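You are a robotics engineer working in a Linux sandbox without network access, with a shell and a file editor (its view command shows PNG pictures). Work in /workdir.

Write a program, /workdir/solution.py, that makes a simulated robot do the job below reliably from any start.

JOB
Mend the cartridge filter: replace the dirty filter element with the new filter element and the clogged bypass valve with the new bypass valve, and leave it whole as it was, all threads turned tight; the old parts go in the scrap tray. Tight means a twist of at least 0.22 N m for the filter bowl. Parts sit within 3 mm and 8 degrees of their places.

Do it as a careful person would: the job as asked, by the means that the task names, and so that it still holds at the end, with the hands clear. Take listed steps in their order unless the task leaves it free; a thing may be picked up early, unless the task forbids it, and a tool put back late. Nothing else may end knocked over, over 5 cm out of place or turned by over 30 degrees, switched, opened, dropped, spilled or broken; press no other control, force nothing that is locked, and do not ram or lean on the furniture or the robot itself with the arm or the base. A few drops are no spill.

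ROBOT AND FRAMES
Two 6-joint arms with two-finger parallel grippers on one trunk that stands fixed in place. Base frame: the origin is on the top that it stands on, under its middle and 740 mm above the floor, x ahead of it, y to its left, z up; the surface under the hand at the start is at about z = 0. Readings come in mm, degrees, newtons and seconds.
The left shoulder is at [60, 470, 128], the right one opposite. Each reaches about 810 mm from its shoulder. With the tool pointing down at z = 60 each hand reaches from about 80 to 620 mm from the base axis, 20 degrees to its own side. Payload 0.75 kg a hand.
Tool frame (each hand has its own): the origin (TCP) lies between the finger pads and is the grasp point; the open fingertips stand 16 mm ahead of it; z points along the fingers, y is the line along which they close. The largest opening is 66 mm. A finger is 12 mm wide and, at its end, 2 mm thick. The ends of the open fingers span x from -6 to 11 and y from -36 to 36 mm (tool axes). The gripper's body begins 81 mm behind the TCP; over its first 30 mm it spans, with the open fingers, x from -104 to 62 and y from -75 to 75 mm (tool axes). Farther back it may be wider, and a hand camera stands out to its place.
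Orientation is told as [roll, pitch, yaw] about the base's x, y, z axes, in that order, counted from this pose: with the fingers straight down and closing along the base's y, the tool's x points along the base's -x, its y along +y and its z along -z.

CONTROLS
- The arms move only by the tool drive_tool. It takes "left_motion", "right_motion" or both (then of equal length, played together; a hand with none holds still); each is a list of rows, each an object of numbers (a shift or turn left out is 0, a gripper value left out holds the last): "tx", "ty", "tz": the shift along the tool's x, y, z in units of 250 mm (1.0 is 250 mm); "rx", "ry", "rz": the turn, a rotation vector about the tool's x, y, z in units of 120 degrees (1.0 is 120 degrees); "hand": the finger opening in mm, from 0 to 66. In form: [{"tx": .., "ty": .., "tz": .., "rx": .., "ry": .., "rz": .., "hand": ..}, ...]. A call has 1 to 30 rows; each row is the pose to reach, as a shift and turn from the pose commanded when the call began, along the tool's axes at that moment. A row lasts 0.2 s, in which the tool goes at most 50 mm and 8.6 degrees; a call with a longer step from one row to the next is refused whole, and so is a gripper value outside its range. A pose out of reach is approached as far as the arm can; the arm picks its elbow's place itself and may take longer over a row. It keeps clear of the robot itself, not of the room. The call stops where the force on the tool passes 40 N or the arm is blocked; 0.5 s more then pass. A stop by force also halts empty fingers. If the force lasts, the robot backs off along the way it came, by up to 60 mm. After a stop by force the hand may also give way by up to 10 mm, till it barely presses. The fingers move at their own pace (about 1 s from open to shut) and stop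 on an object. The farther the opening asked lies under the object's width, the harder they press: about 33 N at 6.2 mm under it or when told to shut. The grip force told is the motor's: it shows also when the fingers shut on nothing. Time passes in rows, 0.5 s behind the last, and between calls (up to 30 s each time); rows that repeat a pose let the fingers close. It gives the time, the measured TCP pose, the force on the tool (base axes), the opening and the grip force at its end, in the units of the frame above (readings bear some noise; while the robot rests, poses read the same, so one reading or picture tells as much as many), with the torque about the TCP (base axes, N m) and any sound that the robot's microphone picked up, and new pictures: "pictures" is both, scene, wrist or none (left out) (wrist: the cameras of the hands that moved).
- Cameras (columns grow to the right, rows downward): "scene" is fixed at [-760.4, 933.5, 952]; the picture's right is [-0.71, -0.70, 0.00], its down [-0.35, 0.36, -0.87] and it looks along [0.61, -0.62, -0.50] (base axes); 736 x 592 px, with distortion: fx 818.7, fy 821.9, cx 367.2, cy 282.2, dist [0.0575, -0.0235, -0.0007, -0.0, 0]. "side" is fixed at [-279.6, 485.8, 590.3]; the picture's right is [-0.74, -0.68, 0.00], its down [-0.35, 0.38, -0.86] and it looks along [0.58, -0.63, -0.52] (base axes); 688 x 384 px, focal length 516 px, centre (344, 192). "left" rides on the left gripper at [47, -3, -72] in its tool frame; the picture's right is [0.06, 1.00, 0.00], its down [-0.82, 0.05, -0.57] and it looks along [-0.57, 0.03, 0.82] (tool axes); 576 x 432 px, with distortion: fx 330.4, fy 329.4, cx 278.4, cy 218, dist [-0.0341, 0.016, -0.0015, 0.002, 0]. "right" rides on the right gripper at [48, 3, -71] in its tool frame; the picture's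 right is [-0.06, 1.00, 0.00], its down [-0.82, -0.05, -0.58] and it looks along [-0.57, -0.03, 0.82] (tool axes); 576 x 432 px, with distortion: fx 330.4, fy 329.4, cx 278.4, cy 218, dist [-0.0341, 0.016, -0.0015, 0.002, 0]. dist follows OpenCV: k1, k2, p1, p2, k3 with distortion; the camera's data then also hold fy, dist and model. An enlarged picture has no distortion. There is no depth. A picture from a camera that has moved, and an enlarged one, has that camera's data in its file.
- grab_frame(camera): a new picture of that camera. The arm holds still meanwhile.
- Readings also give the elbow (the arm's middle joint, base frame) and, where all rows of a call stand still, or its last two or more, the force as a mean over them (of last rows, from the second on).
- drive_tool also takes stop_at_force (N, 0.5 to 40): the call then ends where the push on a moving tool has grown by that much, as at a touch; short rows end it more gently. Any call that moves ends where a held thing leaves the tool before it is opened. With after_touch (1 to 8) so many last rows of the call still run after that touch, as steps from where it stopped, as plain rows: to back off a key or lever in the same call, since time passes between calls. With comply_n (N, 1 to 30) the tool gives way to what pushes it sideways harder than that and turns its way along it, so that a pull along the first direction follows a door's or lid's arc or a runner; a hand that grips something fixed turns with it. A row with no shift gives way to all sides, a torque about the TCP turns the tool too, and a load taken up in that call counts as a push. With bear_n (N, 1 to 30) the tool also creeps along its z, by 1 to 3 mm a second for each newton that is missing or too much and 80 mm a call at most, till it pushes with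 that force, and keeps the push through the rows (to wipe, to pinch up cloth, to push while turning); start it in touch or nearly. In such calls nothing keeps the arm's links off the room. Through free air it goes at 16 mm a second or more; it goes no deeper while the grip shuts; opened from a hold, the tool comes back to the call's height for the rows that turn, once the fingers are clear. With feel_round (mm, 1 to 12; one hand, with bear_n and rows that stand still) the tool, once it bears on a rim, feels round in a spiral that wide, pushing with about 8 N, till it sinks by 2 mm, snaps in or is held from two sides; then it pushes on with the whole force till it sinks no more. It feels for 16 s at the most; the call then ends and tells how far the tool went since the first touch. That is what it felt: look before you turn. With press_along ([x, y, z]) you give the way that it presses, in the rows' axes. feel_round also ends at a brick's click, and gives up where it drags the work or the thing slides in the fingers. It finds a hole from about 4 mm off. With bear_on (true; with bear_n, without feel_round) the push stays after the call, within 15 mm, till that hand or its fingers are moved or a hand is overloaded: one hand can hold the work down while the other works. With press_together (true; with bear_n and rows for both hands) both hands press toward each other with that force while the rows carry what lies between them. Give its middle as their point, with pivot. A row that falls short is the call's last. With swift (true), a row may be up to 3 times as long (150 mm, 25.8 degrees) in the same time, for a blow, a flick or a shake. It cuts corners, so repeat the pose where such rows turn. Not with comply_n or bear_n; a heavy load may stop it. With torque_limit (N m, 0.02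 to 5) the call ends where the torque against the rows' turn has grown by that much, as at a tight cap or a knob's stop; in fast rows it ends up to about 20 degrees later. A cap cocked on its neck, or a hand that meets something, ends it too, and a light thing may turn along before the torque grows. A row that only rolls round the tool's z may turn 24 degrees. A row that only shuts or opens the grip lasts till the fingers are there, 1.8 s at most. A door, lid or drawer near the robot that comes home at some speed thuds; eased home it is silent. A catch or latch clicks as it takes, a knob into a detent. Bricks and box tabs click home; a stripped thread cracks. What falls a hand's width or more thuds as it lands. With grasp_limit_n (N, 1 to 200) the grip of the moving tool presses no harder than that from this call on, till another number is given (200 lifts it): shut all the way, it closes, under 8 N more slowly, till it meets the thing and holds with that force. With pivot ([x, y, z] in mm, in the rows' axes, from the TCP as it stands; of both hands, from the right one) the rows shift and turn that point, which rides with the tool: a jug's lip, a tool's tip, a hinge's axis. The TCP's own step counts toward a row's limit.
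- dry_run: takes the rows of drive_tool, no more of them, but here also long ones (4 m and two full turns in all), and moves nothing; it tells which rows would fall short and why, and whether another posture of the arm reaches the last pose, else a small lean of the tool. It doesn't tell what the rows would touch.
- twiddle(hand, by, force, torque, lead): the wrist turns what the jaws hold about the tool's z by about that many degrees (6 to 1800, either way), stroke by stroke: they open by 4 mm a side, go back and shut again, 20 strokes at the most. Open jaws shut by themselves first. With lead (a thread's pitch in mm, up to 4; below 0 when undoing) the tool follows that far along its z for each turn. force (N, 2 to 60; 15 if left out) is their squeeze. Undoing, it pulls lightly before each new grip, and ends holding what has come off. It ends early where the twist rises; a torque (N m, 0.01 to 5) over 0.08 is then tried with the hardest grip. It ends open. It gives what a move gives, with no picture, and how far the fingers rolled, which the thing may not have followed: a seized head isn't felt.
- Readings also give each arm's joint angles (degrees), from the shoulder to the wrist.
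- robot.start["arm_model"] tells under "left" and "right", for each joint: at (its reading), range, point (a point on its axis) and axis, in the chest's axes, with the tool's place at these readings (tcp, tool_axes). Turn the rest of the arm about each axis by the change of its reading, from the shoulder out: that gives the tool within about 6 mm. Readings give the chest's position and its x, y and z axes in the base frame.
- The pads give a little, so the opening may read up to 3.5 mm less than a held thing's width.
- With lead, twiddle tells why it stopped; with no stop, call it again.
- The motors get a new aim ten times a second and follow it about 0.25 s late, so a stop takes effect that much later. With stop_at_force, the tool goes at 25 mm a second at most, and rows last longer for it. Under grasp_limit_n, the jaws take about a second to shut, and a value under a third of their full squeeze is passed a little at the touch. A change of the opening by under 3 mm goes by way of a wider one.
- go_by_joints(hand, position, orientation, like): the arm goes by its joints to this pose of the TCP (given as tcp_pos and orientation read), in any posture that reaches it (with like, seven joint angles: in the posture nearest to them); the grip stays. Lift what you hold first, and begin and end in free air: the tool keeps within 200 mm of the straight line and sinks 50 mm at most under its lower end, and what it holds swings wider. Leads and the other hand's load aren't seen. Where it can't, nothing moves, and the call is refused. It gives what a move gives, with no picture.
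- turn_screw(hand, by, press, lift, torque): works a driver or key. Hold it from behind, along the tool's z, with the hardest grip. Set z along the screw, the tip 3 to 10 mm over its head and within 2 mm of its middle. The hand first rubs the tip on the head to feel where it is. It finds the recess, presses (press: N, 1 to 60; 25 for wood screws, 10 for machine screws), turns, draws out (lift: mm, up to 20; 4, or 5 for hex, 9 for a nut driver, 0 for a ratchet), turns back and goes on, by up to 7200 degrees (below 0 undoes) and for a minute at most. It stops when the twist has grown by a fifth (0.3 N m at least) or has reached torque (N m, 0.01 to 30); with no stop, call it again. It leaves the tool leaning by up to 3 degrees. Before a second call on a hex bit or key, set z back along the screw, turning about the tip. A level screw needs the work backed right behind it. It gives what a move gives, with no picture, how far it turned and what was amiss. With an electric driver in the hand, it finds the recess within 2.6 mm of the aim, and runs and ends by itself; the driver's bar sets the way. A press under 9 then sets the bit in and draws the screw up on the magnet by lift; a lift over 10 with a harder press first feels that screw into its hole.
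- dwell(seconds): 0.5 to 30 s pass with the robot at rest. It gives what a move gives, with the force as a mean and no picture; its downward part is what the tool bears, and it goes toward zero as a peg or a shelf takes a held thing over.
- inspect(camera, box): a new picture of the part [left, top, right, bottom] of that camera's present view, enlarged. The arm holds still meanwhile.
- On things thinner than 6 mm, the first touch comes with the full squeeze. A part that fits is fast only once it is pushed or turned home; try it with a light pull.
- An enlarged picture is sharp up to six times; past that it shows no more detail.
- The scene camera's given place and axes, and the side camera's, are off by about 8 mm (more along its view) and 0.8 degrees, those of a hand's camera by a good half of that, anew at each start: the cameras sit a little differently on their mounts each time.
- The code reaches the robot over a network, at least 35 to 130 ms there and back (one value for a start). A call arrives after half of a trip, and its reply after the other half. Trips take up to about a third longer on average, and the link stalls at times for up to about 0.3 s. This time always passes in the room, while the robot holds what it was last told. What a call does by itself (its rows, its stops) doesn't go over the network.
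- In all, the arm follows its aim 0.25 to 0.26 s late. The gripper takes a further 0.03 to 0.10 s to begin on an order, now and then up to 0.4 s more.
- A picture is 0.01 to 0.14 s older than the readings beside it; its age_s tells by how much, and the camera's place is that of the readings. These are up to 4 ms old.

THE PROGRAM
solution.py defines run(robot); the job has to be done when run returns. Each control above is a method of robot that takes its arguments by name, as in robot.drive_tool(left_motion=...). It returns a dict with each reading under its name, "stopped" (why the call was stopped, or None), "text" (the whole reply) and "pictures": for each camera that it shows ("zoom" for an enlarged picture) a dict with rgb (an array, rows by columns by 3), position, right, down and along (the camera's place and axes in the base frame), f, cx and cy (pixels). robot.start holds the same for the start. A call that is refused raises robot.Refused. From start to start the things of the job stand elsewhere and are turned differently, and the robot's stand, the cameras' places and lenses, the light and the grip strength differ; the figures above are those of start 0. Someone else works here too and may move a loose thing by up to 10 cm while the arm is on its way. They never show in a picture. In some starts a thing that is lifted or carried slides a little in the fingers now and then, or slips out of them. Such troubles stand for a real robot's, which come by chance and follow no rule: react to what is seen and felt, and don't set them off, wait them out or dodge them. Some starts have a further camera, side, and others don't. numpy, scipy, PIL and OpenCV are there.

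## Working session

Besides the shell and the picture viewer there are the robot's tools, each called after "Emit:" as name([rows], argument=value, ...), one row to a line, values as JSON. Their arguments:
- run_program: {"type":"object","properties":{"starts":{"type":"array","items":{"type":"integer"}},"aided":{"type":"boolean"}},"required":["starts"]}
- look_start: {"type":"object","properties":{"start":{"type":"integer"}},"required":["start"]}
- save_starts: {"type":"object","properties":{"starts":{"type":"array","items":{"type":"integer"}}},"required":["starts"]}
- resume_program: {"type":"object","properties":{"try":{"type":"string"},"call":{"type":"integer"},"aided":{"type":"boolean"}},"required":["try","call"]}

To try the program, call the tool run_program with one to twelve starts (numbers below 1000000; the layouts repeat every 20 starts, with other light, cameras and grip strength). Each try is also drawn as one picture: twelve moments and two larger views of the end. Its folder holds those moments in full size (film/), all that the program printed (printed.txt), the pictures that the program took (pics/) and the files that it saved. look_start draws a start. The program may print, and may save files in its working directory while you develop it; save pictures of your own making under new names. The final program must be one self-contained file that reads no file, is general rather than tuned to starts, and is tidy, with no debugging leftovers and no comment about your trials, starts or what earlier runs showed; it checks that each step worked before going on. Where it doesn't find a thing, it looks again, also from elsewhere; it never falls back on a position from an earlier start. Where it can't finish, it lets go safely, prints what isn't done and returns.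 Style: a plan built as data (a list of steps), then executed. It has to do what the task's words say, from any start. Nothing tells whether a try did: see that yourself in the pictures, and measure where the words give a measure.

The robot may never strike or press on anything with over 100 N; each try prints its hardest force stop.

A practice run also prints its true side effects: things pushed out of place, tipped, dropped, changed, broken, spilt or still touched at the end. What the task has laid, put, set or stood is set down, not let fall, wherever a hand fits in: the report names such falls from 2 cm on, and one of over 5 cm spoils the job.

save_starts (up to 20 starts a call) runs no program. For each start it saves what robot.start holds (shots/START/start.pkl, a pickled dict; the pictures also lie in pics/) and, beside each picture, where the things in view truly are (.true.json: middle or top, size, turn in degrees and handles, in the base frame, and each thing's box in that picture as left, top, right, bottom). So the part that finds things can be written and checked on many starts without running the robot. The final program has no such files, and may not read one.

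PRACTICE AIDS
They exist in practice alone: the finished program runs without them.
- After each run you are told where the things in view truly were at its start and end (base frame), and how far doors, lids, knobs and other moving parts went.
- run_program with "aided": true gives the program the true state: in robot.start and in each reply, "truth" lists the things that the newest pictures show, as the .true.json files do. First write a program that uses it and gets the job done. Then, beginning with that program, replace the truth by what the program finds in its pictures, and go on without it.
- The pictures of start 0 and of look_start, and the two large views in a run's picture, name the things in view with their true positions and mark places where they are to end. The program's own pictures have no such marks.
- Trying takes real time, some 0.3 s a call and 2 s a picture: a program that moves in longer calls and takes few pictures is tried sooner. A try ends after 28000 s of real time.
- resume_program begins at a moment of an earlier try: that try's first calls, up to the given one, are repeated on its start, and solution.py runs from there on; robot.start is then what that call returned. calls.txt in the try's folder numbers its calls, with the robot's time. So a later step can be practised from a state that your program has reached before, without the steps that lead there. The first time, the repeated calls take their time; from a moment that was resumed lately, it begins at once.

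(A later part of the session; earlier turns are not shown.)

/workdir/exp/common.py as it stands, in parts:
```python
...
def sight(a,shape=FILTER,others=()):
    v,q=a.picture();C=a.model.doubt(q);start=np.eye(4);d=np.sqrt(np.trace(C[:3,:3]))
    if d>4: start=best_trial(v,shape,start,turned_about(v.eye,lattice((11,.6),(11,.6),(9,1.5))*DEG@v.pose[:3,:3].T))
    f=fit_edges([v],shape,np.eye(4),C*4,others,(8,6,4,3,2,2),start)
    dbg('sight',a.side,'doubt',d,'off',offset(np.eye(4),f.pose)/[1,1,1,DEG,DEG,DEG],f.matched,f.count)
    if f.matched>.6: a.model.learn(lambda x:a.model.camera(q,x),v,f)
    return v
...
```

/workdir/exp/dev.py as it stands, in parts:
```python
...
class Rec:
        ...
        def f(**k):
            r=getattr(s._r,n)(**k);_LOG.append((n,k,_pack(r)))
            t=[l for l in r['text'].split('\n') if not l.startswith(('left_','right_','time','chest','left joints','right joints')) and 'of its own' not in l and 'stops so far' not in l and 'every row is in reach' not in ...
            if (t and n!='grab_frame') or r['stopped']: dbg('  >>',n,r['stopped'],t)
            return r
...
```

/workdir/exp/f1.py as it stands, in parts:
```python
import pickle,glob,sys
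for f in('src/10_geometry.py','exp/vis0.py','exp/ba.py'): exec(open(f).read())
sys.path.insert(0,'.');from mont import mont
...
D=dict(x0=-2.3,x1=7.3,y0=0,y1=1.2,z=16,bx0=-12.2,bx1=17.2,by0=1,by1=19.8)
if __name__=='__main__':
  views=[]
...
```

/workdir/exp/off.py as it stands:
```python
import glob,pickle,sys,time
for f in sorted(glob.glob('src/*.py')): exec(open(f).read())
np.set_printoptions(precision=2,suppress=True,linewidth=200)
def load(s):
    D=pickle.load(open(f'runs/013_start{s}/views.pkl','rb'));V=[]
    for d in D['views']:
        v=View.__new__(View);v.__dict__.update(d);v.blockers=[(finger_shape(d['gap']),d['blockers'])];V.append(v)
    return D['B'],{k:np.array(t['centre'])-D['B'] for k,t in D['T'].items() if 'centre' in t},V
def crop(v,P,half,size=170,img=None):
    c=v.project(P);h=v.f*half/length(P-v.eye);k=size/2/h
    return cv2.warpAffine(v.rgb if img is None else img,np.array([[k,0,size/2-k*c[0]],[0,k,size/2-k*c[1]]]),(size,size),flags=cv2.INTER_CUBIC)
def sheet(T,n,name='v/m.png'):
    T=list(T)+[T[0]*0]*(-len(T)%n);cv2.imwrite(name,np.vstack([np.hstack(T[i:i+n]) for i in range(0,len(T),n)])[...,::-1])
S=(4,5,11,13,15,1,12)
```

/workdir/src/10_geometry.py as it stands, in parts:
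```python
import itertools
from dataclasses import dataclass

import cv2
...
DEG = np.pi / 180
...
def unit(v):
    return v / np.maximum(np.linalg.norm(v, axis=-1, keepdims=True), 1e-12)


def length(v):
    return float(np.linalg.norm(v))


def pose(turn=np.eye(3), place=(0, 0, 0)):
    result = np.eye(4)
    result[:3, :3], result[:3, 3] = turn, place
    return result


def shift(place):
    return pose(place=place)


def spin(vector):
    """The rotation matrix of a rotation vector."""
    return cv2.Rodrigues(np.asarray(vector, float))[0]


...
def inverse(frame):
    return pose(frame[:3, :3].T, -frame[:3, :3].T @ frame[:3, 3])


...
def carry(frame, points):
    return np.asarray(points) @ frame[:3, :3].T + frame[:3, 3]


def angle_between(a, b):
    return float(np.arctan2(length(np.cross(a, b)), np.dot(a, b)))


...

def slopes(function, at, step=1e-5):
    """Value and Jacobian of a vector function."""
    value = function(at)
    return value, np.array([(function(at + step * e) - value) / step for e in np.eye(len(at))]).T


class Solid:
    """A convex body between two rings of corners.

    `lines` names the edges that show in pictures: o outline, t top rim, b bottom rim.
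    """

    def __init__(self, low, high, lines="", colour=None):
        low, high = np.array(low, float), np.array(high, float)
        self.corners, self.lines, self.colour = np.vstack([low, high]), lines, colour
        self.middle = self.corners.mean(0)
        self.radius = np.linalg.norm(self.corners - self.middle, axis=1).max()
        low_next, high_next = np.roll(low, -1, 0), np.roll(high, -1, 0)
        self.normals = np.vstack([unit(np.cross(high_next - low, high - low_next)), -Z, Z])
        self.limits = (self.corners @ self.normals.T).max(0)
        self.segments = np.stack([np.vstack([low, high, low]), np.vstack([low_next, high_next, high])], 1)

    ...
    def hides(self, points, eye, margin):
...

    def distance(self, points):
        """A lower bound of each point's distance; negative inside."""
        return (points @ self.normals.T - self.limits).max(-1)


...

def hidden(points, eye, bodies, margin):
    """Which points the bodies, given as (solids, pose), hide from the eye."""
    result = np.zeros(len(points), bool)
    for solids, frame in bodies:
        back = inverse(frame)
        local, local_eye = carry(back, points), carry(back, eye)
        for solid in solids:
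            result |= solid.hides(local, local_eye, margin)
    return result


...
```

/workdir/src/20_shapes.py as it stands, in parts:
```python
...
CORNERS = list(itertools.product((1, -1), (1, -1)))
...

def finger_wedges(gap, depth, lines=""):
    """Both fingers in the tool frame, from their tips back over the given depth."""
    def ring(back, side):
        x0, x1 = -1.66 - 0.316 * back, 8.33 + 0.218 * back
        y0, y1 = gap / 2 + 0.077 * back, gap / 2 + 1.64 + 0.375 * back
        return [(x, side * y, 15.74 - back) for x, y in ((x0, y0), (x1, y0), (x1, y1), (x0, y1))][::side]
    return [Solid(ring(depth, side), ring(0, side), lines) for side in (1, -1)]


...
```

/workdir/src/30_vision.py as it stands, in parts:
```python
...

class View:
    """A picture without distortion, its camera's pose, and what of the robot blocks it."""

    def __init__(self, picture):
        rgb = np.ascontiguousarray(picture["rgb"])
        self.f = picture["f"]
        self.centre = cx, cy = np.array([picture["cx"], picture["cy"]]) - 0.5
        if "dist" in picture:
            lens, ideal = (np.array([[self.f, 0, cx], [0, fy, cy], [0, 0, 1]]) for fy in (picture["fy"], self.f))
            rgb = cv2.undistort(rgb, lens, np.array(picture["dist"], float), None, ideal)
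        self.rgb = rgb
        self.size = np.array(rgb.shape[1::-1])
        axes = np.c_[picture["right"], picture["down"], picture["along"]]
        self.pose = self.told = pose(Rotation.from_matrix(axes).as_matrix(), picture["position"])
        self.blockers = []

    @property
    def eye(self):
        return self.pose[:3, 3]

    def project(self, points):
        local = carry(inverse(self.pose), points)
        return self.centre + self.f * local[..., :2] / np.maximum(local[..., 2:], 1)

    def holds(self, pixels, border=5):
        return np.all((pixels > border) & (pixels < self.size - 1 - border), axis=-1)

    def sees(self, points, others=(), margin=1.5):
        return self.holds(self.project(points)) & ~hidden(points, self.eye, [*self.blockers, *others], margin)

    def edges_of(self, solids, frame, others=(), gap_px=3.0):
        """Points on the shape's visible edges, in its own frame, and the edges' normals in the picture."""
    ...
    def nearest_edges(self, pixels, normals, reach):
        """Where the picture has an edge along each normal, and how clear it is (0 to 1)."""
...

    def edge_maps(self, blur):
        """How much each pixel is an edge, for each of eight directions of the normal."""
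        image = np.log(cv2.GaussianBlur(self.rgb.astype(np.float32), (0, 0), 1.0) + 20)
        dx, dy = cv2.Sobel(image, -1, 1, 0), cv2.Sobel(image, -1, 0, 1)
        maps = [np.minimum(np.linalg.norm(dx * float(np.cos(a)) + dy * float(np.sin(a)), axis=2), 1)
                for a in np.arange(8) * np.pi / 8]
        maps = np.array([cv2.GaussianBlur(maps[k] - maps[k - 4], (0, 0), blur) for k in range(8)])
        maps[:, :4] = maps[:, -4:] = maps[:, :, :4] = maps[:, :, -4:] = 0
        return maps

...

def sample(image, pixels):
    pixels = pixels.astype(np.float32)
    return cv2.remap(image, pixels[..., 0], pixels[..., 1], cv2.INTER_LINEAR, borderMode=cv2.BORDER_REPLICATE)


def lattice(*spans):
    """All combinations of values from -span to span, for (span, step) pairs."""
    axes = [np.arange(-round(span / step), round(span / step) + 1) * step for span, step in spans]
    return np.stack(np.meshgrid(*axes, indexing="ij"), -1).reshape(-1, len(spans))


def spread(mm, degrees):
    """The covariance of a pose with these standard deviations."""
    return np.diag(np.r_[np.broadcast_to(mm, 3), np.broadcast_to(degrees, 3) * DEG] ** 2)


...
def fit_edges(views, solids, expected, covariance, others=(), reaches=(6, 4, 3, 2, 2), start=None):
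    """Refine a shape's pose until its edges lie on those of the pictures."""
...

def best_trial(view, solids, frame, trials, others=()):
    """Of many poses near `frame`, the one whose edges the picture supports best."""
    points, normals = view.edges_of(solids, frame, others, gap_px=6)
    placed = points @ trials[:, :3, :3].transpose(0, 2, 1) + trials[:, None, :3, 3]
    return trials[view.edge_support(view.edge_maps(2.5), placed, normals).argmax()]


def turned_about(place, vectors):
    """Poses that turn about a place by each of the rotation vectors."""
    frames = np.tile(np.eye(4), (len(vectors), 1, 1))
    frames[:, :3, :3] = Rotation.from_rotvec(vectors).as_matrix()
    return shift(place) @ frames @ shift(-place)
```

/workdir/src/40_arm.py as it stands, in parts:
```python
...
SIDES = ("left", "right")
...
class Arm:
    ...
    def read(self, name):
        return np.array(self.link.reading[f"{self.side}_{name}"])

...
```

View /workdir/v/m.png

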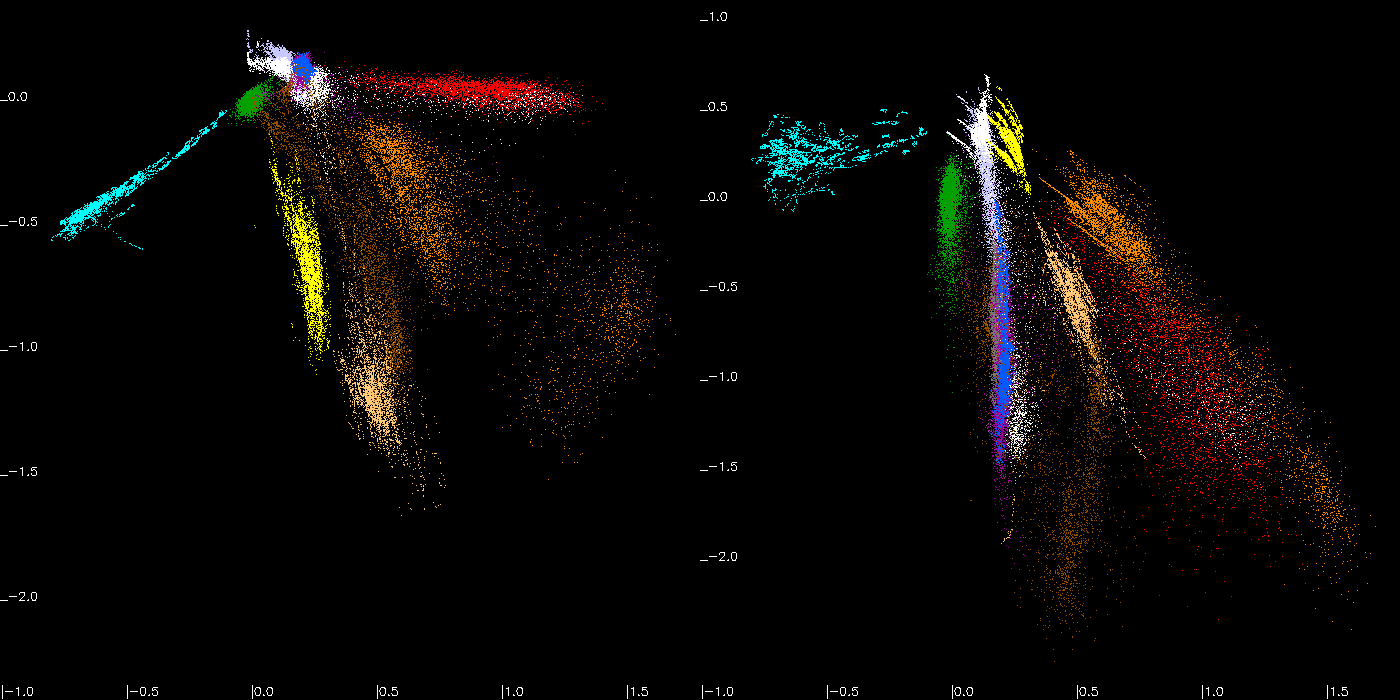

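```bash
cd /workdir && python3 - <<'EOF'
s=open('src/10_geometry.py').read()
s=s.replace("import itertools\nfrom dataclasses import dataclass\n","import copy\nimport itertools\nfrom dataclasses import dataclass\nfrom functools import cached_property\n")
s=s.replace('''    `lines` names the edges that show in pictures: o outline, t top rim, b bottom rim.
    """

    def __init__(self, low, high, lines="", colour=None):''','''    `lines` names the edges that show in pictures: o outline, t top rim, b bottom rim.
    A hollow one has those edges but hides and blocks nothing.
    """

    def __init__(self, low, high, lines="", hollow=False):''')
s=s.replace("self.corners, self.lines, self.colour = np.vstack([low, high]), lines, colour","self.corners, self.lines, self.hollow = np.vstack([low, high]), lines, hollow")
i=s.index("    def distance(self");j=s.index("def hidden(")
s=s[:i]+'''    def roof(self, frame, places):
        """The height of its upper side over each place (x, y); 0 beside it."""
        normals = self.normals @ frame[:3, :3].T + 1e-9
        heights = (self.limits + normals @ frame[:3, 3] - places @ normals[:, :2].T) / normals[:, 2]
        top, bottom = heights[..., normals[:, 2] > 0].min(-1), heights[..., normals[:, 2] < 0].max(-1)
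        return np.where(top > bottom, top, 0)


def drum(radius, z0, z1, lines="", at=(0, 0), top_radius=None, sides=36, hollow=False):
    turn = np.arange(sides) * 2 * np.pi / sides

    def ring(r, z):
        return np.c_[at[0] + r * np.cos(turn), at[1] + r * np.sin(turn), np.full(sides, z)]
    return Solid(ring(radius, z0), ring(top_radius or radius, z1), lines, hollow)


def slab(half_x, half_y, corner, z0, z1, lines="", at=(0, 0), draft=0.0, hollow=False):
    turn = np.concatenate([(k + np.linspace(0, 1, 4)) * np.pi / 2 for k in range(4)])
    centres = np.repeat([(1, 1), (-1, 1), (-1, -1), (1, -1)], 4, 0) * (half_x - corner, half_y - corner)

    def ring(r, z):
        return np.c_[at + centres + r * np.c_[np.cos(turn), np.sin(turn)], np.full(16, z)]
    return Solid(ring(corner - draft, z0), ring(corner, z1), lines, hollow)


'''+s[j:]
s=s.replace("""        for solid in solids:
            result |= solid.hides(local, local_eye, margin)""","""        for solid in solids:
            if not solid.hollow:
                result |= solid.hides(local, local_eye, margin)""")
v=open('src/30_vision.py').read()
i=v.index("def turned_about");ta=v[i:];v=v[:i]
i=v.index("def lattice");j=v.index("def spread");la=v[i:j];v=v[:i]+v[j:]
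s=s.replace("def slopes(",ta+la+"def slopes(")
open('src/10_geometry.py','w').write(s)

i=v.index("    def edge_maps(");j=v.index("def sample(")
v=v[:i]+'''    @cached_property
    def edge_maps(self):
        """How much each pixel is an edge, for each of eight directions of the normal."""
        image = np.log(blur(self.rgb, 1.0) + 20)
        dx, dy = cv2.Sobel(image, -1, 1, 0), cv2.Sobel(image, -1, 0, 1)
        maps = [np.linalg.norm(dx * float(np.cos(a)) + dy * float(np.sin(a)), axis=2) for a in np.arange(8) * np.pi / 8]
        maps = np.array([blur((maps[k] - maps[k - 4]) / (maps[k] + maps[k - 4] + 0.5), 2.0) for k in range(8)])
        maps[:, :4] = maps[:, -4:] = maps[:, :, :4] = maps[:, :, -4:] = 0
        return maps.astype(np.float16)

    @cached_property
    def tones(self):
        """Each pixel's logarithms of red over green, blue over green, and green."""
        red, green, blue = cv2.split(np.log(blur(self.rgb, 1.0) + 6))
        return np.dstack([red - green, blue - green, green])

    def commonest_tone(self):
        """The tone of the largest plain, greenish surface in view."""
        tones = self.tones[::3, ::3].reshape(-1, 3)
        tones = tones[(tones[:, 2] > 4) & (tones[:, 2] < 5.4) & (tones[:, 0] + tones[:, 1] < -0.17)]
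        trials = tones[::max(1, len(tones) // 200)]
        alike = np.linalg.norm(tones[:, :2] - trials[:, None, :2], axis=2) < 0.06
        return np.median(tones[alike[alike.sum(1).argmax()]], 0) if len(tones) > 1000 else None

    def shows(self, *colours):
        """Which pixels have one of the named colours."""
        red, blue, light = cv2.split(self.tones - np.float32(self.bench_tone + GREY))
        measures = np.dstack([*cv2.cartToPolar(red, blue, angleInDegrees=True)[::-1], light])
        ranges = [np.transpose(COLOURS[colour]).astype(float) for colour in colours]
        return np.any([cv2.inRange(measures, tuple(low), tuple(high)) for low, high in ranges], 0)

    def pixels_of(self, points):
        """Rows and columns of the pixels that show the points."""
        pixels = self.project(points).round().astype(int).clip(0, self.size - 1)
        return pixels[..., 1], pixels[..., 0]

    def support(self, solids, frame, trials, others=(), mask=None):
        """How well the picture's edges, and a mask of the shape's colours, bear out poses near `frame`."""
        points, normals = self.edges_of(solids, frame, others, gap_px=6)
        if len(points) < 6:
            return np.zeros(len(trials))
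        points, normals = points[::len(points) // 80 + 1], normals[::len(points) // 80 + 1]

        def pixels(local):
            return self.pixels_of(local @ trials[:, :3, :3].transpose(0, 2, 1) + trials[:, None, :3, 3])
        direction = np.round(np.arctan2(normals[:, 1], normals[:, 0]) * 8 / np.pi).astype(int) % 8
        result = self.edge_maps[(direction, *pixels(points))].mean(-1, dtype=float)
        if mask is not None:
            result += 0.3 * mask[pixels(points + 3 * unit(points.mean(0) - points))].mean(-1)
        return result


def blur(image, sigma):
    return cv2.GaussianBlur(image.astype(np.float32), (0, 0), sigma)


'''+v[j:]
v=v.replace('''class View:
''','''GREY = np.array([0.19, 0.13, 0])  # a neutral surface's tone, counted from the green bench's
COLOURS = {  # ranges of hue (degrees), of saturation, and of lightness against the bench
    "bench": ((190, 240), (0.13, 0.34), (-1.3, 0.3)),
    "green": ((190, 240), (0.34, 9), (-9, 9)),
    "yellow": ((245, 285), (0.3, 9), (-0.1, 9)),
    "amber": ((275, 302), (0.4, 9), (-9, -0.1)),
    "brown": ((275, 325), (0.2, 9), (-9, -0.3)),
    "orange": ((302, 337), (0.3, 9), (-9, 9)),
    "red": ((339, 360), (0.25, 9), (-9, 9)),
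    "grey": ((0, 360), (0, 0.13), (-9, -0.1)),
    "black": ((0, 360), (0, 9), (-9, -1.6)),
}


class View:
''')
v=v.replace("        self.blockers = []\n","        self.blockers, self.bench_tone = [], None\n")
i=v.index("def best_trial")
v=v[:i]+'''def best_trial(view, solids, frame, trials, others=()):
    """Of many poses near `frame`, the one whose edges the picture supports best."""
    return trials[view.support(solids, frame, trials, others).argmax()]


'''
open('src/30_vision.py','w').write(v)

s=open('src/20_shapes.py').read()
i=s.index("HEAD =");j=s.index("def finger_wedges")
s=s[:i]+"\n"+s[j:]+'''class Shape:
    """Solids about a z axis that rises from the foot, with the tilts at which they rest and the ways to hold them.

    A grip is (angle between the fingers and the axis in degrees, height of the pinch on the axis, width there).
    """

    def __init__(self, solids, rests=(0,), grips=(), reversible=False):
        self.solids, self.rests, self.reversible = solids, rests, reversible
        self.grips = sorted({(sign * lean, pinch, width) for lean, pinch, width in grips for sign in (1, -1)})
        self.round = bool(grips)
        self.corners = np.vstack([solid.corners for solid in solids])
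        self.middle = Z * self.corners[:, 2].max() / 2
        self.radius = np.linalg.norm(self.corners - self.middle, axis=1).max()

    def resting(self, place, tilt=0, heading=0):
        """Its pose with the middle over a place and the lowest point on it; angles in degrees."""
        frame = pose(spin(Z * heading * DEG) @ spin(Y * tilt * DEG)) @ shift(-self.middle)
        return shift(place - Z * carry(frame, self.corners)[:, 2].min()) @ frame

    def attitudes(self, step):
        """The tilts and headings at which it may rest."""
        span = 360 if self.round and not self.reversible else 180
        return [(tilt, heading) for tilt in self.rests
                for heading in ([0] if self.round and tilt % 180 == 0 else np.arange(0, span, step) - 90)]


BLOCK_TOP = 26.0
HEAD_BASE = [slab(62, 52, 6, 0, 6, "o"), slab(41.1, 41.1, 7, 6, BLOCK_TOP, "t"),
             *[drum(6.3, 6, 7, "t", at=(53.1 * a, 43.1 * b), sides=20) for a, b in CORNERS],
             *[drum(4.4, 7, 11, at=(53.1 * a, 43.1 * b), sides=8) for a, b in CORNERS],
             *[slab(9, 7, 1, 9, 23, at=(50 * a, 20 * b)) for a, b in CORNERS]]


def bowl_solids(z):
    return [drum(38, z, z + 10, "o"), drum(34.3, z + 10, z + 80, "o"),
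            drum(34.3, z + 80, z + 87, "t", top_radius=31.2), drum(19.5, z + 87, z + 104, sides=12)]


HEAD = Shape([*HEAD_BASE, drum(33.4, BLOCK_TOP, 38), drum(9, 38, 72)])
FILTER = Shape(HEAD_BASE + bowl_solids(BLOCK_TOP))
RACK = Shape([slab(72.3, 38.2, 4, 0, 16, "o"), *[drum(8.6, 16, 30, at=(32.3 * a, 0), sides=12) for a in (1, -1)]])
TRAY = Shape([slab(95, 57.5, 14, 0, 30, "ot", draft=2, hollow=True), slab(92, 54.5, 11, 0, 4),
              *[slab(2.5, 52, 1, 0, 29.5, at=(92.3 * a, 0)) for a in (1, -1)],
              *[slab(90, 2.5, 1, 0, 29.5, at=(0, 54.8 * a)) for a in (1, -1)]])
BOWL = Shape(bowl_solids(0), (0, 93), [(0, 97.5, 36), (30, 98, 36), (45, 98.5, 36), (60, 100, 36)])
ELEMENT = Shape([drum(27, 0, 2.5, "ob"), drum(26.4, 2.5, 59.5, "o"), drum(27, 59.5, 62, "ot"),
                 drum(9.8, 0, 62, "tb", hollow=True)], (0, 90),
                [(lean, 31 + 12 * np.cos(lean * DEG), 54) for lean in (0, 15, 30, 45, 60, 75, 90)], reversible=True)
VALVE = Shape([drum(9, 0, 11, "ob"), drum(15, 11, 14, "o"), drum(11, 14, 30, "ot")], (0, 60, 82, 104, 180),
              [*[(lean, 24.5, 22) for lean in (0, 15, 30, 45, 60, 75, 90)],
               *[(lean, 3.5, 18) for lean in (105, 120, 135, 150, 180)]])


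'''
open('src/20_shapes.py','w').write(s)
EOF
cat > src/35_things.py <<'EOF'
# ---------------------------------------------------------------------------
# Things, and finding them in pictures
# ---------------------------------------------------------------------------

@dataclass(eq=False)
class Thing:
    """Something on the bench. The first of its colours is the one that gives it away."""
    name: str
    shape: Shape
    colours: tuple
    pose: np.ndarray = None

    @property
    def middle(self):
        return carry(self.pose, self.shape.middle)


def tilt_of(frame):
    return angle_between(frame[:3, 2], Z)


def likely_places(thing, views, others, places):
    """The places (on a grid, each at the height of what lies there) that show a patch of the thing's colour."""
    shape = thing.shape
    probes = places + Z * min(shape.middle[2], 30)
    votes, voters = np.zeros(len(places)), np.ones(len(places))
    for view in views:
        size = 0.125 * shape.radius * view.f / view.eye[2]
        patches = cv2.resize(view.shows(thing.colours[0]).astype(np.float32), None, None, 0.25, 0.25, cv2.INTER_AREA)
        patches = cv2.resize(blur(patches, size) - 0.8 * blur(patches, 2 * size), tuple(view.size))
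        seen = view.holds(view.project(probes))
        seen[seen] = view.sees(probes[seen], others, margin=4)
        votes += seen * patches[view.pixels_of(probes)]
        voters += seen
    votes /= voters
    least = max(0.005, 0.1 * votes.max())
    while votes.max() > least:
        place = places[votes.argmax()]
        votes[np.linalg.norm((places - place)[:, :2], axis=1) < 1.3 * shape.radius] = 0
        yield place


def trial_poses(thing, views, others, place):
    """The thing's best pose near a place for each attitude, the best of them first."""
    shape = thing.shape
    span = min(shape.radius, 45)
    lifts = np.arange(0, place[2] + 8, 4) if shape.round else [0]
    moves = np.array([shift((x, y, z)) for x, y in lattice(*[(span, min(span / 8, 3.5))] * 2) for z in lifts])
    masks = [blur(view.shows(*thing.colours), 1.5) for view in views]
    results = []
    for attitude in shape.attitudes(15 if shape.round else 6):
        frame = shape.resting(place * (1, 1, 0), *attitude)
        support = sum(view.support(shape.solids, shift(Z * lifts[-1]) @ frame, moves @ frame, others, mask)
                      for view, mask in zip(views, masks))
        results.append((support.max(), moves[support.argmax()] @ frame))
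    return [frame for _, frame in sorted(results, key=lambda result: -result[0])]


def likeness(thing, view, frame, others):
    """How much one picture looks like the thing in about this pose, from 0 to 1; None if it is out of sight."""
    solids = thing.shape.solids
    fit = fit_edges([view], solids, frame, spread(0.5, 0.3), others, (3, 2))
    if not fit.count:
        return None
    inside = carry(fit.pose, np.vstack([s.middle + share * (s.corners - s.middle)
                                        for s in solids if "o" in s.lines for share in (0.6, 0.85)]))
    inside = inside[view.sees(inside, others, margin=0)]
    coloured = view.shows(*thing.colours)[view.pixels_of(inside)].sum() / max(len(inside), 1)
    return fit.matched * min(1.0, coloured / 0.7)


def refine(thing, views, frame, others):
    """Fit a pose to the pictures. Gives its likeness and the pose."""
    shape = thing.shape
    doubt = spread(5, (6, 6, 0.01)) if shape.round else spread((5, 5, 1), (0.3, 0.3, 4))
    frame = fit_edges(views, shape.solids, frame, doubt, others).pose
    scores = [score for score in (likeness(thing, view, frame, others) for view in views) if score is not None]
    return sum(scores) / max(len(scores), min(len(views), 2)), frame


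def search(thing, views, others, places, count=5):
    """Likenesses and poses of what looks like the thing in the pictures, the best first."""
    results = []
    for place in itertools.islice(likely_places(thing, views, others, places), count):
        around = place + thing.shape.middle + 0.6 * thing.shape.radius * lattice((1, 1), (1, 1), (0, 1))
        shown = {view: view.sees(around, others).mean() for view in views}
        best = sorted((v for v in views if shown[v] > 0.3), key=lambda v: length(v.eye - place) / shown[v] ** 2)[:3]
        if best:
            trials = trial_poses(thing, best, others, place)[:4 if thing.shape.round else 2]
            results.append(max((refine(thing, best, frame, others) for frame in trials), key=lambda r: r[0]))
    return sorted(results, key=lambda result: -result[0])


EOF
cat > exp/t1.py <<'EOF'
exec(open('exp/off.py').read())
for s in map(int,sys.argv[1:]):
    B,T,V=load(s);t0=time.time()
    for side in SIDES:
        tones=[v.commonest_tone() for v in V if v.side==side];m=np.median([t for t in tones if t is not None],0)
        for v in V:
            if v.side==side: v.bench_tone=m
        print(s,side,m,'first',tones[0]-m,'worst',np.max([abs(t-m) for t in tones if t is not None],0))
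    places=lattice((300,6),(500,6),(0,1))
    for v in [[v for v in V if v.side==side][0] for side in SIDES]:
        w=copy.copy(v);w.pose=shift(-B)@v.told;w.blockers=[(v.blockers[0][0],w.pose@inverse(v.pose)@v.blockers[0][1])]
        r=search(Thing('f',FILTER,('red','grey','black')),[w],[],places)
        print('  filter',[(round(a,2),f[:2,3].round(),round(np.arctan2(f[1,0],f[0,0])/DEG)) for a,f in r][:3],round(time.time()-t0))
    others=[(FILTER.solids,np.eye(4))];W=[v for v in V if v.tag in('survey','calib')]
    T['rack']=np.array([-10,-135.7,15])
    for th in(Thing('scrap tray',TRAY,('orange',)),Thing('rack',RACK,('grey','black')),Thing('new filter element',ELEMENT,('amber','grey','black')),Thing('new bypass valve',VALVE,('green',))):
        places[:,2]=np.max([so.roof(f,places[:,:2]) for ss,f in others for so in ss if not so.hollow],0)
        r=search(th,W,others,places);th.pose=r[0][1]
        print('  ',th.name,[(round(a,2),(carry(f,th.shape.middle)-T[th.name]).round(),round(tilt_of(f)/DEG)) for a,f in r][:3],round(time.time()-t0))
        C=[v for v in V if v.tag==th.name]
        if C: print('      close',[(round(a,2),(carry(f,th.shape.middle)-T[th.name]).round(1),round(tilt_of(f)/DEG)) for a,f in [refine(th,C[:2],th.pose,others)]+search(th,C[:2],others,places)[:2]],round(time.time()-t0))
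        others.append((th.shape.solids,th.pose))
EOF
export OMP_NUM_THREADS=1; f(){ sed 's/array//g; s/np.float64//g; s/  */ /g'; }; (python3 exp/t1.py 4 5 11 | f > /tmp/a) & python3 exp/t1.py 13 15 1 12 | f > /tmp/b; wait; cat /tmp/a /tmp/b
```

```text
4 left [-0.03 -0.28 5.13] first [0. 0.02 0.03] worst [0.02 0.02 0.12]
4 right [ 0. -0.29 5.11] first [0. 0.01 0.01] worst [0.02 0.02 0.17]
 filter [((0.84), ([4., 3.]), 1), ((0.3), ([ 226., -174.]), -27), ((0.11), ([ 328., -248.]), -32)] 5
 filter [(0.5, ([ 195., -132.]), 3), (0.43, ([-31., 26.]), 3), ((0.05), ([196., 8.]), -38)] 7
13 left [-0.2 -0.22 4.98] first [0. 0.01 0.04] worst [0.02 0.01 0.11]
13 right [-0.05 -0.3 4.94] first [0.01 0.01 0.06] worst [0.02 0.02 0.17]
 filter [(0.82, ([7., 1.]), 1), (0.35, ([ 294., -187.]), -35), ((0.22), ([264., -39.]), -38)] 5
 filter [(0.84, ([ 7., -4.]), -1), ((0.36), ([140., 269.]), -3), ((0.05), ([ 273., -101.]), -85)] 7Traceback (most recent call last):
  File "/workdir/exp/t1.py", line 19, in <module>
    print('  ',th.name,[(round(a,2),(carry(f,th.shape.middle)-T[th.name]).round(),round(tilt_of(f)/DEG)) for a,f in r][:3],round(time.time()-t0))
                                                              ~^^^^^^^^^
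KeyError: 'scrap tray'
Traceback (most recent call last):
  File "/workdir/exp/t1.py", line 19, in <module>
    print('  ',th.name,[(round(a,2),(carry(f,th.shape.middle)-T[th.name]).round(),round(tilt_of(f)/DEG)) for a,f in r][:3],round(time.time()-t0))
                                                              ~^^^^^^^^^
KeyError: 'scrap tray'
```

```bash
cd /workdir && python3 - <<'EOF'
s=open('src/35_things.py').read()
s=s.replace("doubt = spread(5, (6, 6, 0.01)) if shape.round else spread((5, 5, 1), (0.3, 0.3, 4))","doubt = spread(5, (6, 6, 0.01 if shape.round else 4))")
open('src/35_things.py','w').write(s)
s=open('exp/t1.py').read()
s=s.replace("    T['rack']=","    T['scrap tray']=np.array([10,144.5,15]);T['rack']=").replace("        print(s,side,m,","        0 and print(s,side,m,").replace("print('  filter'","print(s,'filter'")
open('exp/t1.py','w').write(s)
EOF
cat > t1.sh <<'EOF'
export OMP_NUM_THREADS=1; f(){ sed 's/array//g; s/np.float64//g; s/  */ /g; s/[(),]//g'; }; (python3 $1 4 5 11 | f > /tmp/a) & python3 $1 13 15 1 12 | f > /tmp/b; wait; cat /tmp/a /tmp/b
EOF
bash t1.sh exp/t1.py
```

```text
4 filter [0.85 [4. 2.] 1 0.31 [ 227. -174.] -27 0.14 [ 312. -241.] -38] 4
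4 filter [0.5 [-30. 28.] 0 0.48 [ 197. -133.] 5 0.06 [198. 8.] -36] 7
 scrap tray [0.74 [ 2. -1. -3.] 2 0.1 [75. 14. -0.] 3 0.02 [ 54. -121. -2.] 2] 12
 rack [0.98 [ 0. -0. -0.] 1 0.54 [ 7. -215. 2.] 1 0.51 [ 10. 465. 0.] 1] 19
 new filter element [0.75 [ 1. -0. -1.] 89 0.39 [-150. 358. 9.] 90 0.24 [-167. -230. 1.] 90] 26
 close [0.67 [-0.4 -0.5 0.1] 90 0.67 [-0.4 -0.5 0.1] 90 0.22 [ 6.1 27.9 2. ] 92] 30
 new bypass valve [0.78 [ 1. -0. 1.] 1 0.74 [ 1. -0. 0.] 2 0.6 [ 2. -1. 1.] 7] 38
 close [0.68 [ 0.5 -0.3 1.9] 3 0.69 [ 0.5 -0.3 1.8] 3 0.56 [ 2.6 -1.  -2.7] 3] 45
5 filter [0.87 [17. -6.] 2 0.41 [ 273. -159.] 55 0.15 [269. -4.] -84] 4
5 filter [0.92 [5. 5.] 1 0.26 [137. 377.] -89 0.12 [111. 295.] -5] 6
 scrap tray [0.92 [-0. 0. -2.] 2 0.26 [82. -0. -1.] 1 0.15 [ -15. -108. -1.] 1] 13
 rack [0.99 [-0. -0. 0.] 1 0.61 [ 7. -220. -0.] 2 0.52 [ 9. 467. 3.] 5] 20
 new filter element [0.88 [-1. -1. 0.] 90 0.33 [-113. -118. 1.] 90 0.32 [ 24. -53. -1.] 89] 28
 close [0.87 [-0.1 -0.6 0.7] 90 0.48 [-2.7 -1.3 1.6] 91 0.24 [240.3 18.7 6.1] 86] 30
 new bypass valve [0.72 [-1. 1. 0.] 2 0.53 [-0. -1. 4.] 179 0.02 [ 407. -223. 4.] 82] 38
 close [0.79 [0.1 0.8 0.1] 2 0.78 [0.1 0.8 0.1] 2] 40
11 filter [0.77 [ -8. -13.] -1 0.21 [267. -38.] 68 0.05 [68. -3.] -78] 4
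11 filter [0.9 [4. 4.] -1 0.22 [229. 34.] 60 0.18 [123. 296.] -90] 6
 scrap tray [0.87 [-1. 0. -1.] 2 0.24 [-69. 1. -0.] 1 0.05 [-31. 149. -4.] 3] 14
 rack [0.99 [-1. -0. 0.] 1 0.62 [ 6. -216. 1.] 1 0.46 [ 12. 464. -2.] 2] 20
 new filter element [0.79 [ 1. 0. -1.] 7 0.36 [-90. 52. -9.] 90 0.32 [-143. 348. -8.] 90] 37
 close [0.77 [-0.2 0.1 0.8] 7 0.76 [-0.2 0.2 0.7] 7 0.37 [-82.9 55.3 2.1] 89] 39
 new bypass valve [0.7 [-0. -1. 0.] 80] 42
 close [0.77 [-0.2 -0.5 0.7] 80 0.78 [-0.2 -0.6 0.7] 80 0.55 [ 1.4 -2.2 1.7] 85] 48
13 filter [0.95 [8. 1.] 1 0.37 [ 293. -187.] -33 0.25 [293. -51.] 60] 4
13 filter [0.85 [ 7. -4.] -2 0.34 [140. 268.] -1 0.06 [ 274. -103.] -86] 6
 scrap tray [0.71 [-0. -1. -3.] 3 0.23 [ -20. -102. -2.] 1 0.2 [69. -2. 0.] 3] 11
 rack [0.7 [-0. 1. 3.] 1 0.54 [ 8. -216. -1.] 2 0.51 [ 11. 465. -0.] 1] 18
 new filter element [0.85 [-0. 1. 0.] 1 0.48 [ 23. 105. 42.] 5 0.27 [ -17. -197. -20.] 90] 37
 close [0.83 [-0.2 0.4 0.3] 1 0.83 [-0.2 0.4 0.3] 1 0.57 [ -14.2 -195.5 -19.8] 91] 42
 new bypass valve [0.65 [ 0. -4. -3.] 2 0.63 [-1. -1. -0.] 1 0.51 [-1. 5. 8.] 6] 52
 close [0.46 [ 0.4 -4.3 -3.2] 7 0.8 [ 0.1 -0.1 0.9] 1 0.8 [ 0.1 -0.2 1. ] 2] 56
15 filter [0.93 [ 0. -30.] 1 0.34 [ 273. -249.] -33 0.27 [ 254. -101.] 68] 4
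15 filter [0.74 [-12. 17.] 3 0.55 [ 267. -150.] 6 0.21 [227. 3.] 78] 6
 scrap tray [0.96 [ 2. 1. -1.] 1 0.25 [76. 0. -2.] 1 0.02 [ 47. -114. -0.] 1] 11
 rack [0.92 [0. 1. 1.] 1 0.58 [ 9. 486. 0.] 1 0.56 [ -37. -216. -1.] 2] 18
 new filter element [0.72 [-0. -0. 1.] 91 0.69 [-0. -0. 1.] 91 0.26 [-90. -93. 0.] 92] 26
 close [0.73 [-0.3 0.  0.7] 89 0.73 [-0.3 -0.  0.7] 89 0.23 [-19.5 86.8 -0. ] 90] 28
 new bypass valve [0.73 [1. 0. 1.] 6 0.7 [1. 0. 1.] 7 0.5 [-1. -0. -1.] 177] 41
 close [0.81 [ 1.  1.  -0.2] 3 0.78 [ 1.  1.2 -0.6] 2] 43
1 filter [0.57 [257. -58.] -1 0.33 [26. -8.] -1 0.27 [-8. -7.] -6] 4
1 filter [0.81 [ -3. -12.] 2 0.34 [251. -48.] -90 0.2 [280. 107.] -17] 6
 scrap tray [0.85 [ 2. -1. -5.] 5 0.21 [82. -2. -0.] 3 0.14 [ 1. 108. -0.] 4] 12
 rack [0.96 [-0. 0. 1.] 2 0.59 [ -36. -216. 1.] 1 0.57 [ 9. 485. 5.] 3] 19
 new filter element [0.88 [ 0. 0. -0.] 1 0.78 [-0. 0. 0.] 1 0.33 [-134. 364. 4.] 88] 27
 close [0.82 [-0.2 0.3 0.2] 0 0.82 [-0.2 0.3 0.2] 0 0.17 [ 12.7 -409.  -0.8] 93] 30
 new bypass valve [0.77 [-0. 0. 2.] 6 0.64 [-1. 1. -1.] 0] 35
 close [0.7 [-0.1 0.9 2.5] 3 0.75 [-0.1 0.9 2.5] 3] 37
12 filter [0.95 [2. 3.] 2 0.38 [ 262. -164.] -28 0.26 [262. -32.] 72] 4
12 filter [0.89 [13. -8.] -4 0.31 [ 221. -157.] 66 0.15 [143. 260.] -4] 5
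 scrap tray [0.87 [-2. 1. 0.] 0 0.2 [-32. 154. -1.] 1 0.12 [ -14. -108. 0.] 2] 13
 rack [0.98 [ 0. -1. -1.] 0 0.59 [ 10. 468. 2.] 5 0.55 [ 6. -216. 1.] 1] 20
 new filter element [0.73 [-0. 0. 0.] 1 0.35 [ 93. 534. 4.] 2 0.3 [ 52. -141. -7.] 91] 27
 close [0.73 [-0.1 -0.1 0.5] 1 0.72 [-0.3 -0.3 0.5] 0 0.45 [ 48.2 -167.2 -0.4] 90] 30
 new bypass valve [0.85 [ 0. -1. 1.] 3 0.78 [ 1. -0. 1.] 3 0.77 [ 1. -0. 0.] 3] 42
 close [0.82 [ 0.4 -0.1 0.2] 3 0.82 [ 0.4 -0.1 0.2] 3 0.82 [ 0.4 -0.1 0.2] 3] 49
```

```bash
cd /workdir && cat > exp/t2.py <<'EOF'
exec(open('exp/off.py').read())
def overlay(v,solids,f,P,half,size,others=()):
    im=crop(v,P,half,size);c=v.project(P);k=size/2/(v.f*half/length(P-v.eye))
    pts,n=v.edges_of(solids,f,others)
    if len(pts):
        px=v.project(carry(f,pts));e,cl=v.nearest_edges(px,n,2);ok=(np.linalg.norm(e-px,axis=1)<1)&(cl>.05)
        for p,o in zip(px,ok): cv2.circle(im,tuple(((p-c)*k+size/2).round().astype(int).tolist()),1,(0,255,255) if o else (255,0,255),-1)
    return im
if __name__=='__main__':
    out=[];F=[(FILTER.solids,np.eye(4))]
    for s,n,sh,i,h in((11,'new bypass valve',VALVE,0,24),(11,'new bypass valve',VALVE,1,24),(4,'new bypass valve',VALVE,4,24),(4,'new filter element',ELEMENT,1,48),(12,'new filter element',ELEMENT,1,48),(13,'tray',TRAY,3,115),(4,'tray',TRAY,3,115),(5,'f',FILTER,6,95)):
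        B,T,V=load(s);T['tray']=np.array([10,144.5,15]);T['f']=Z*60
        for v in V: v.bench_tone=V[-1].commonest_tone() if v is V[0] else V[0].bench_tone
        C=[v for v in V if v.tag==n] or V[:9]
        if sh.round:
            th=Thing(n,sh,('green','amber','grey','black') if sh is ELEMENT else ('green',));f=max((refine(th,C,f,F) for f in trial_poses(th,C,F,T[n]*[1,1,0])[:3]),key=lambda r:r[0])[1]
        else: f=fit_edges(C,sh.solids,shift(T[n]*[1,1,0]),spread((3,3,.1),(.01,.01,1)),F if n!='f' else ()).pose
        out.append(overlay(C[i],sh.solids,f,T[n],h,390,F if n!='f' else ()))
    sheet(out,4)
EOF
python3 exp/t2.py
```

```text
(no output)
```

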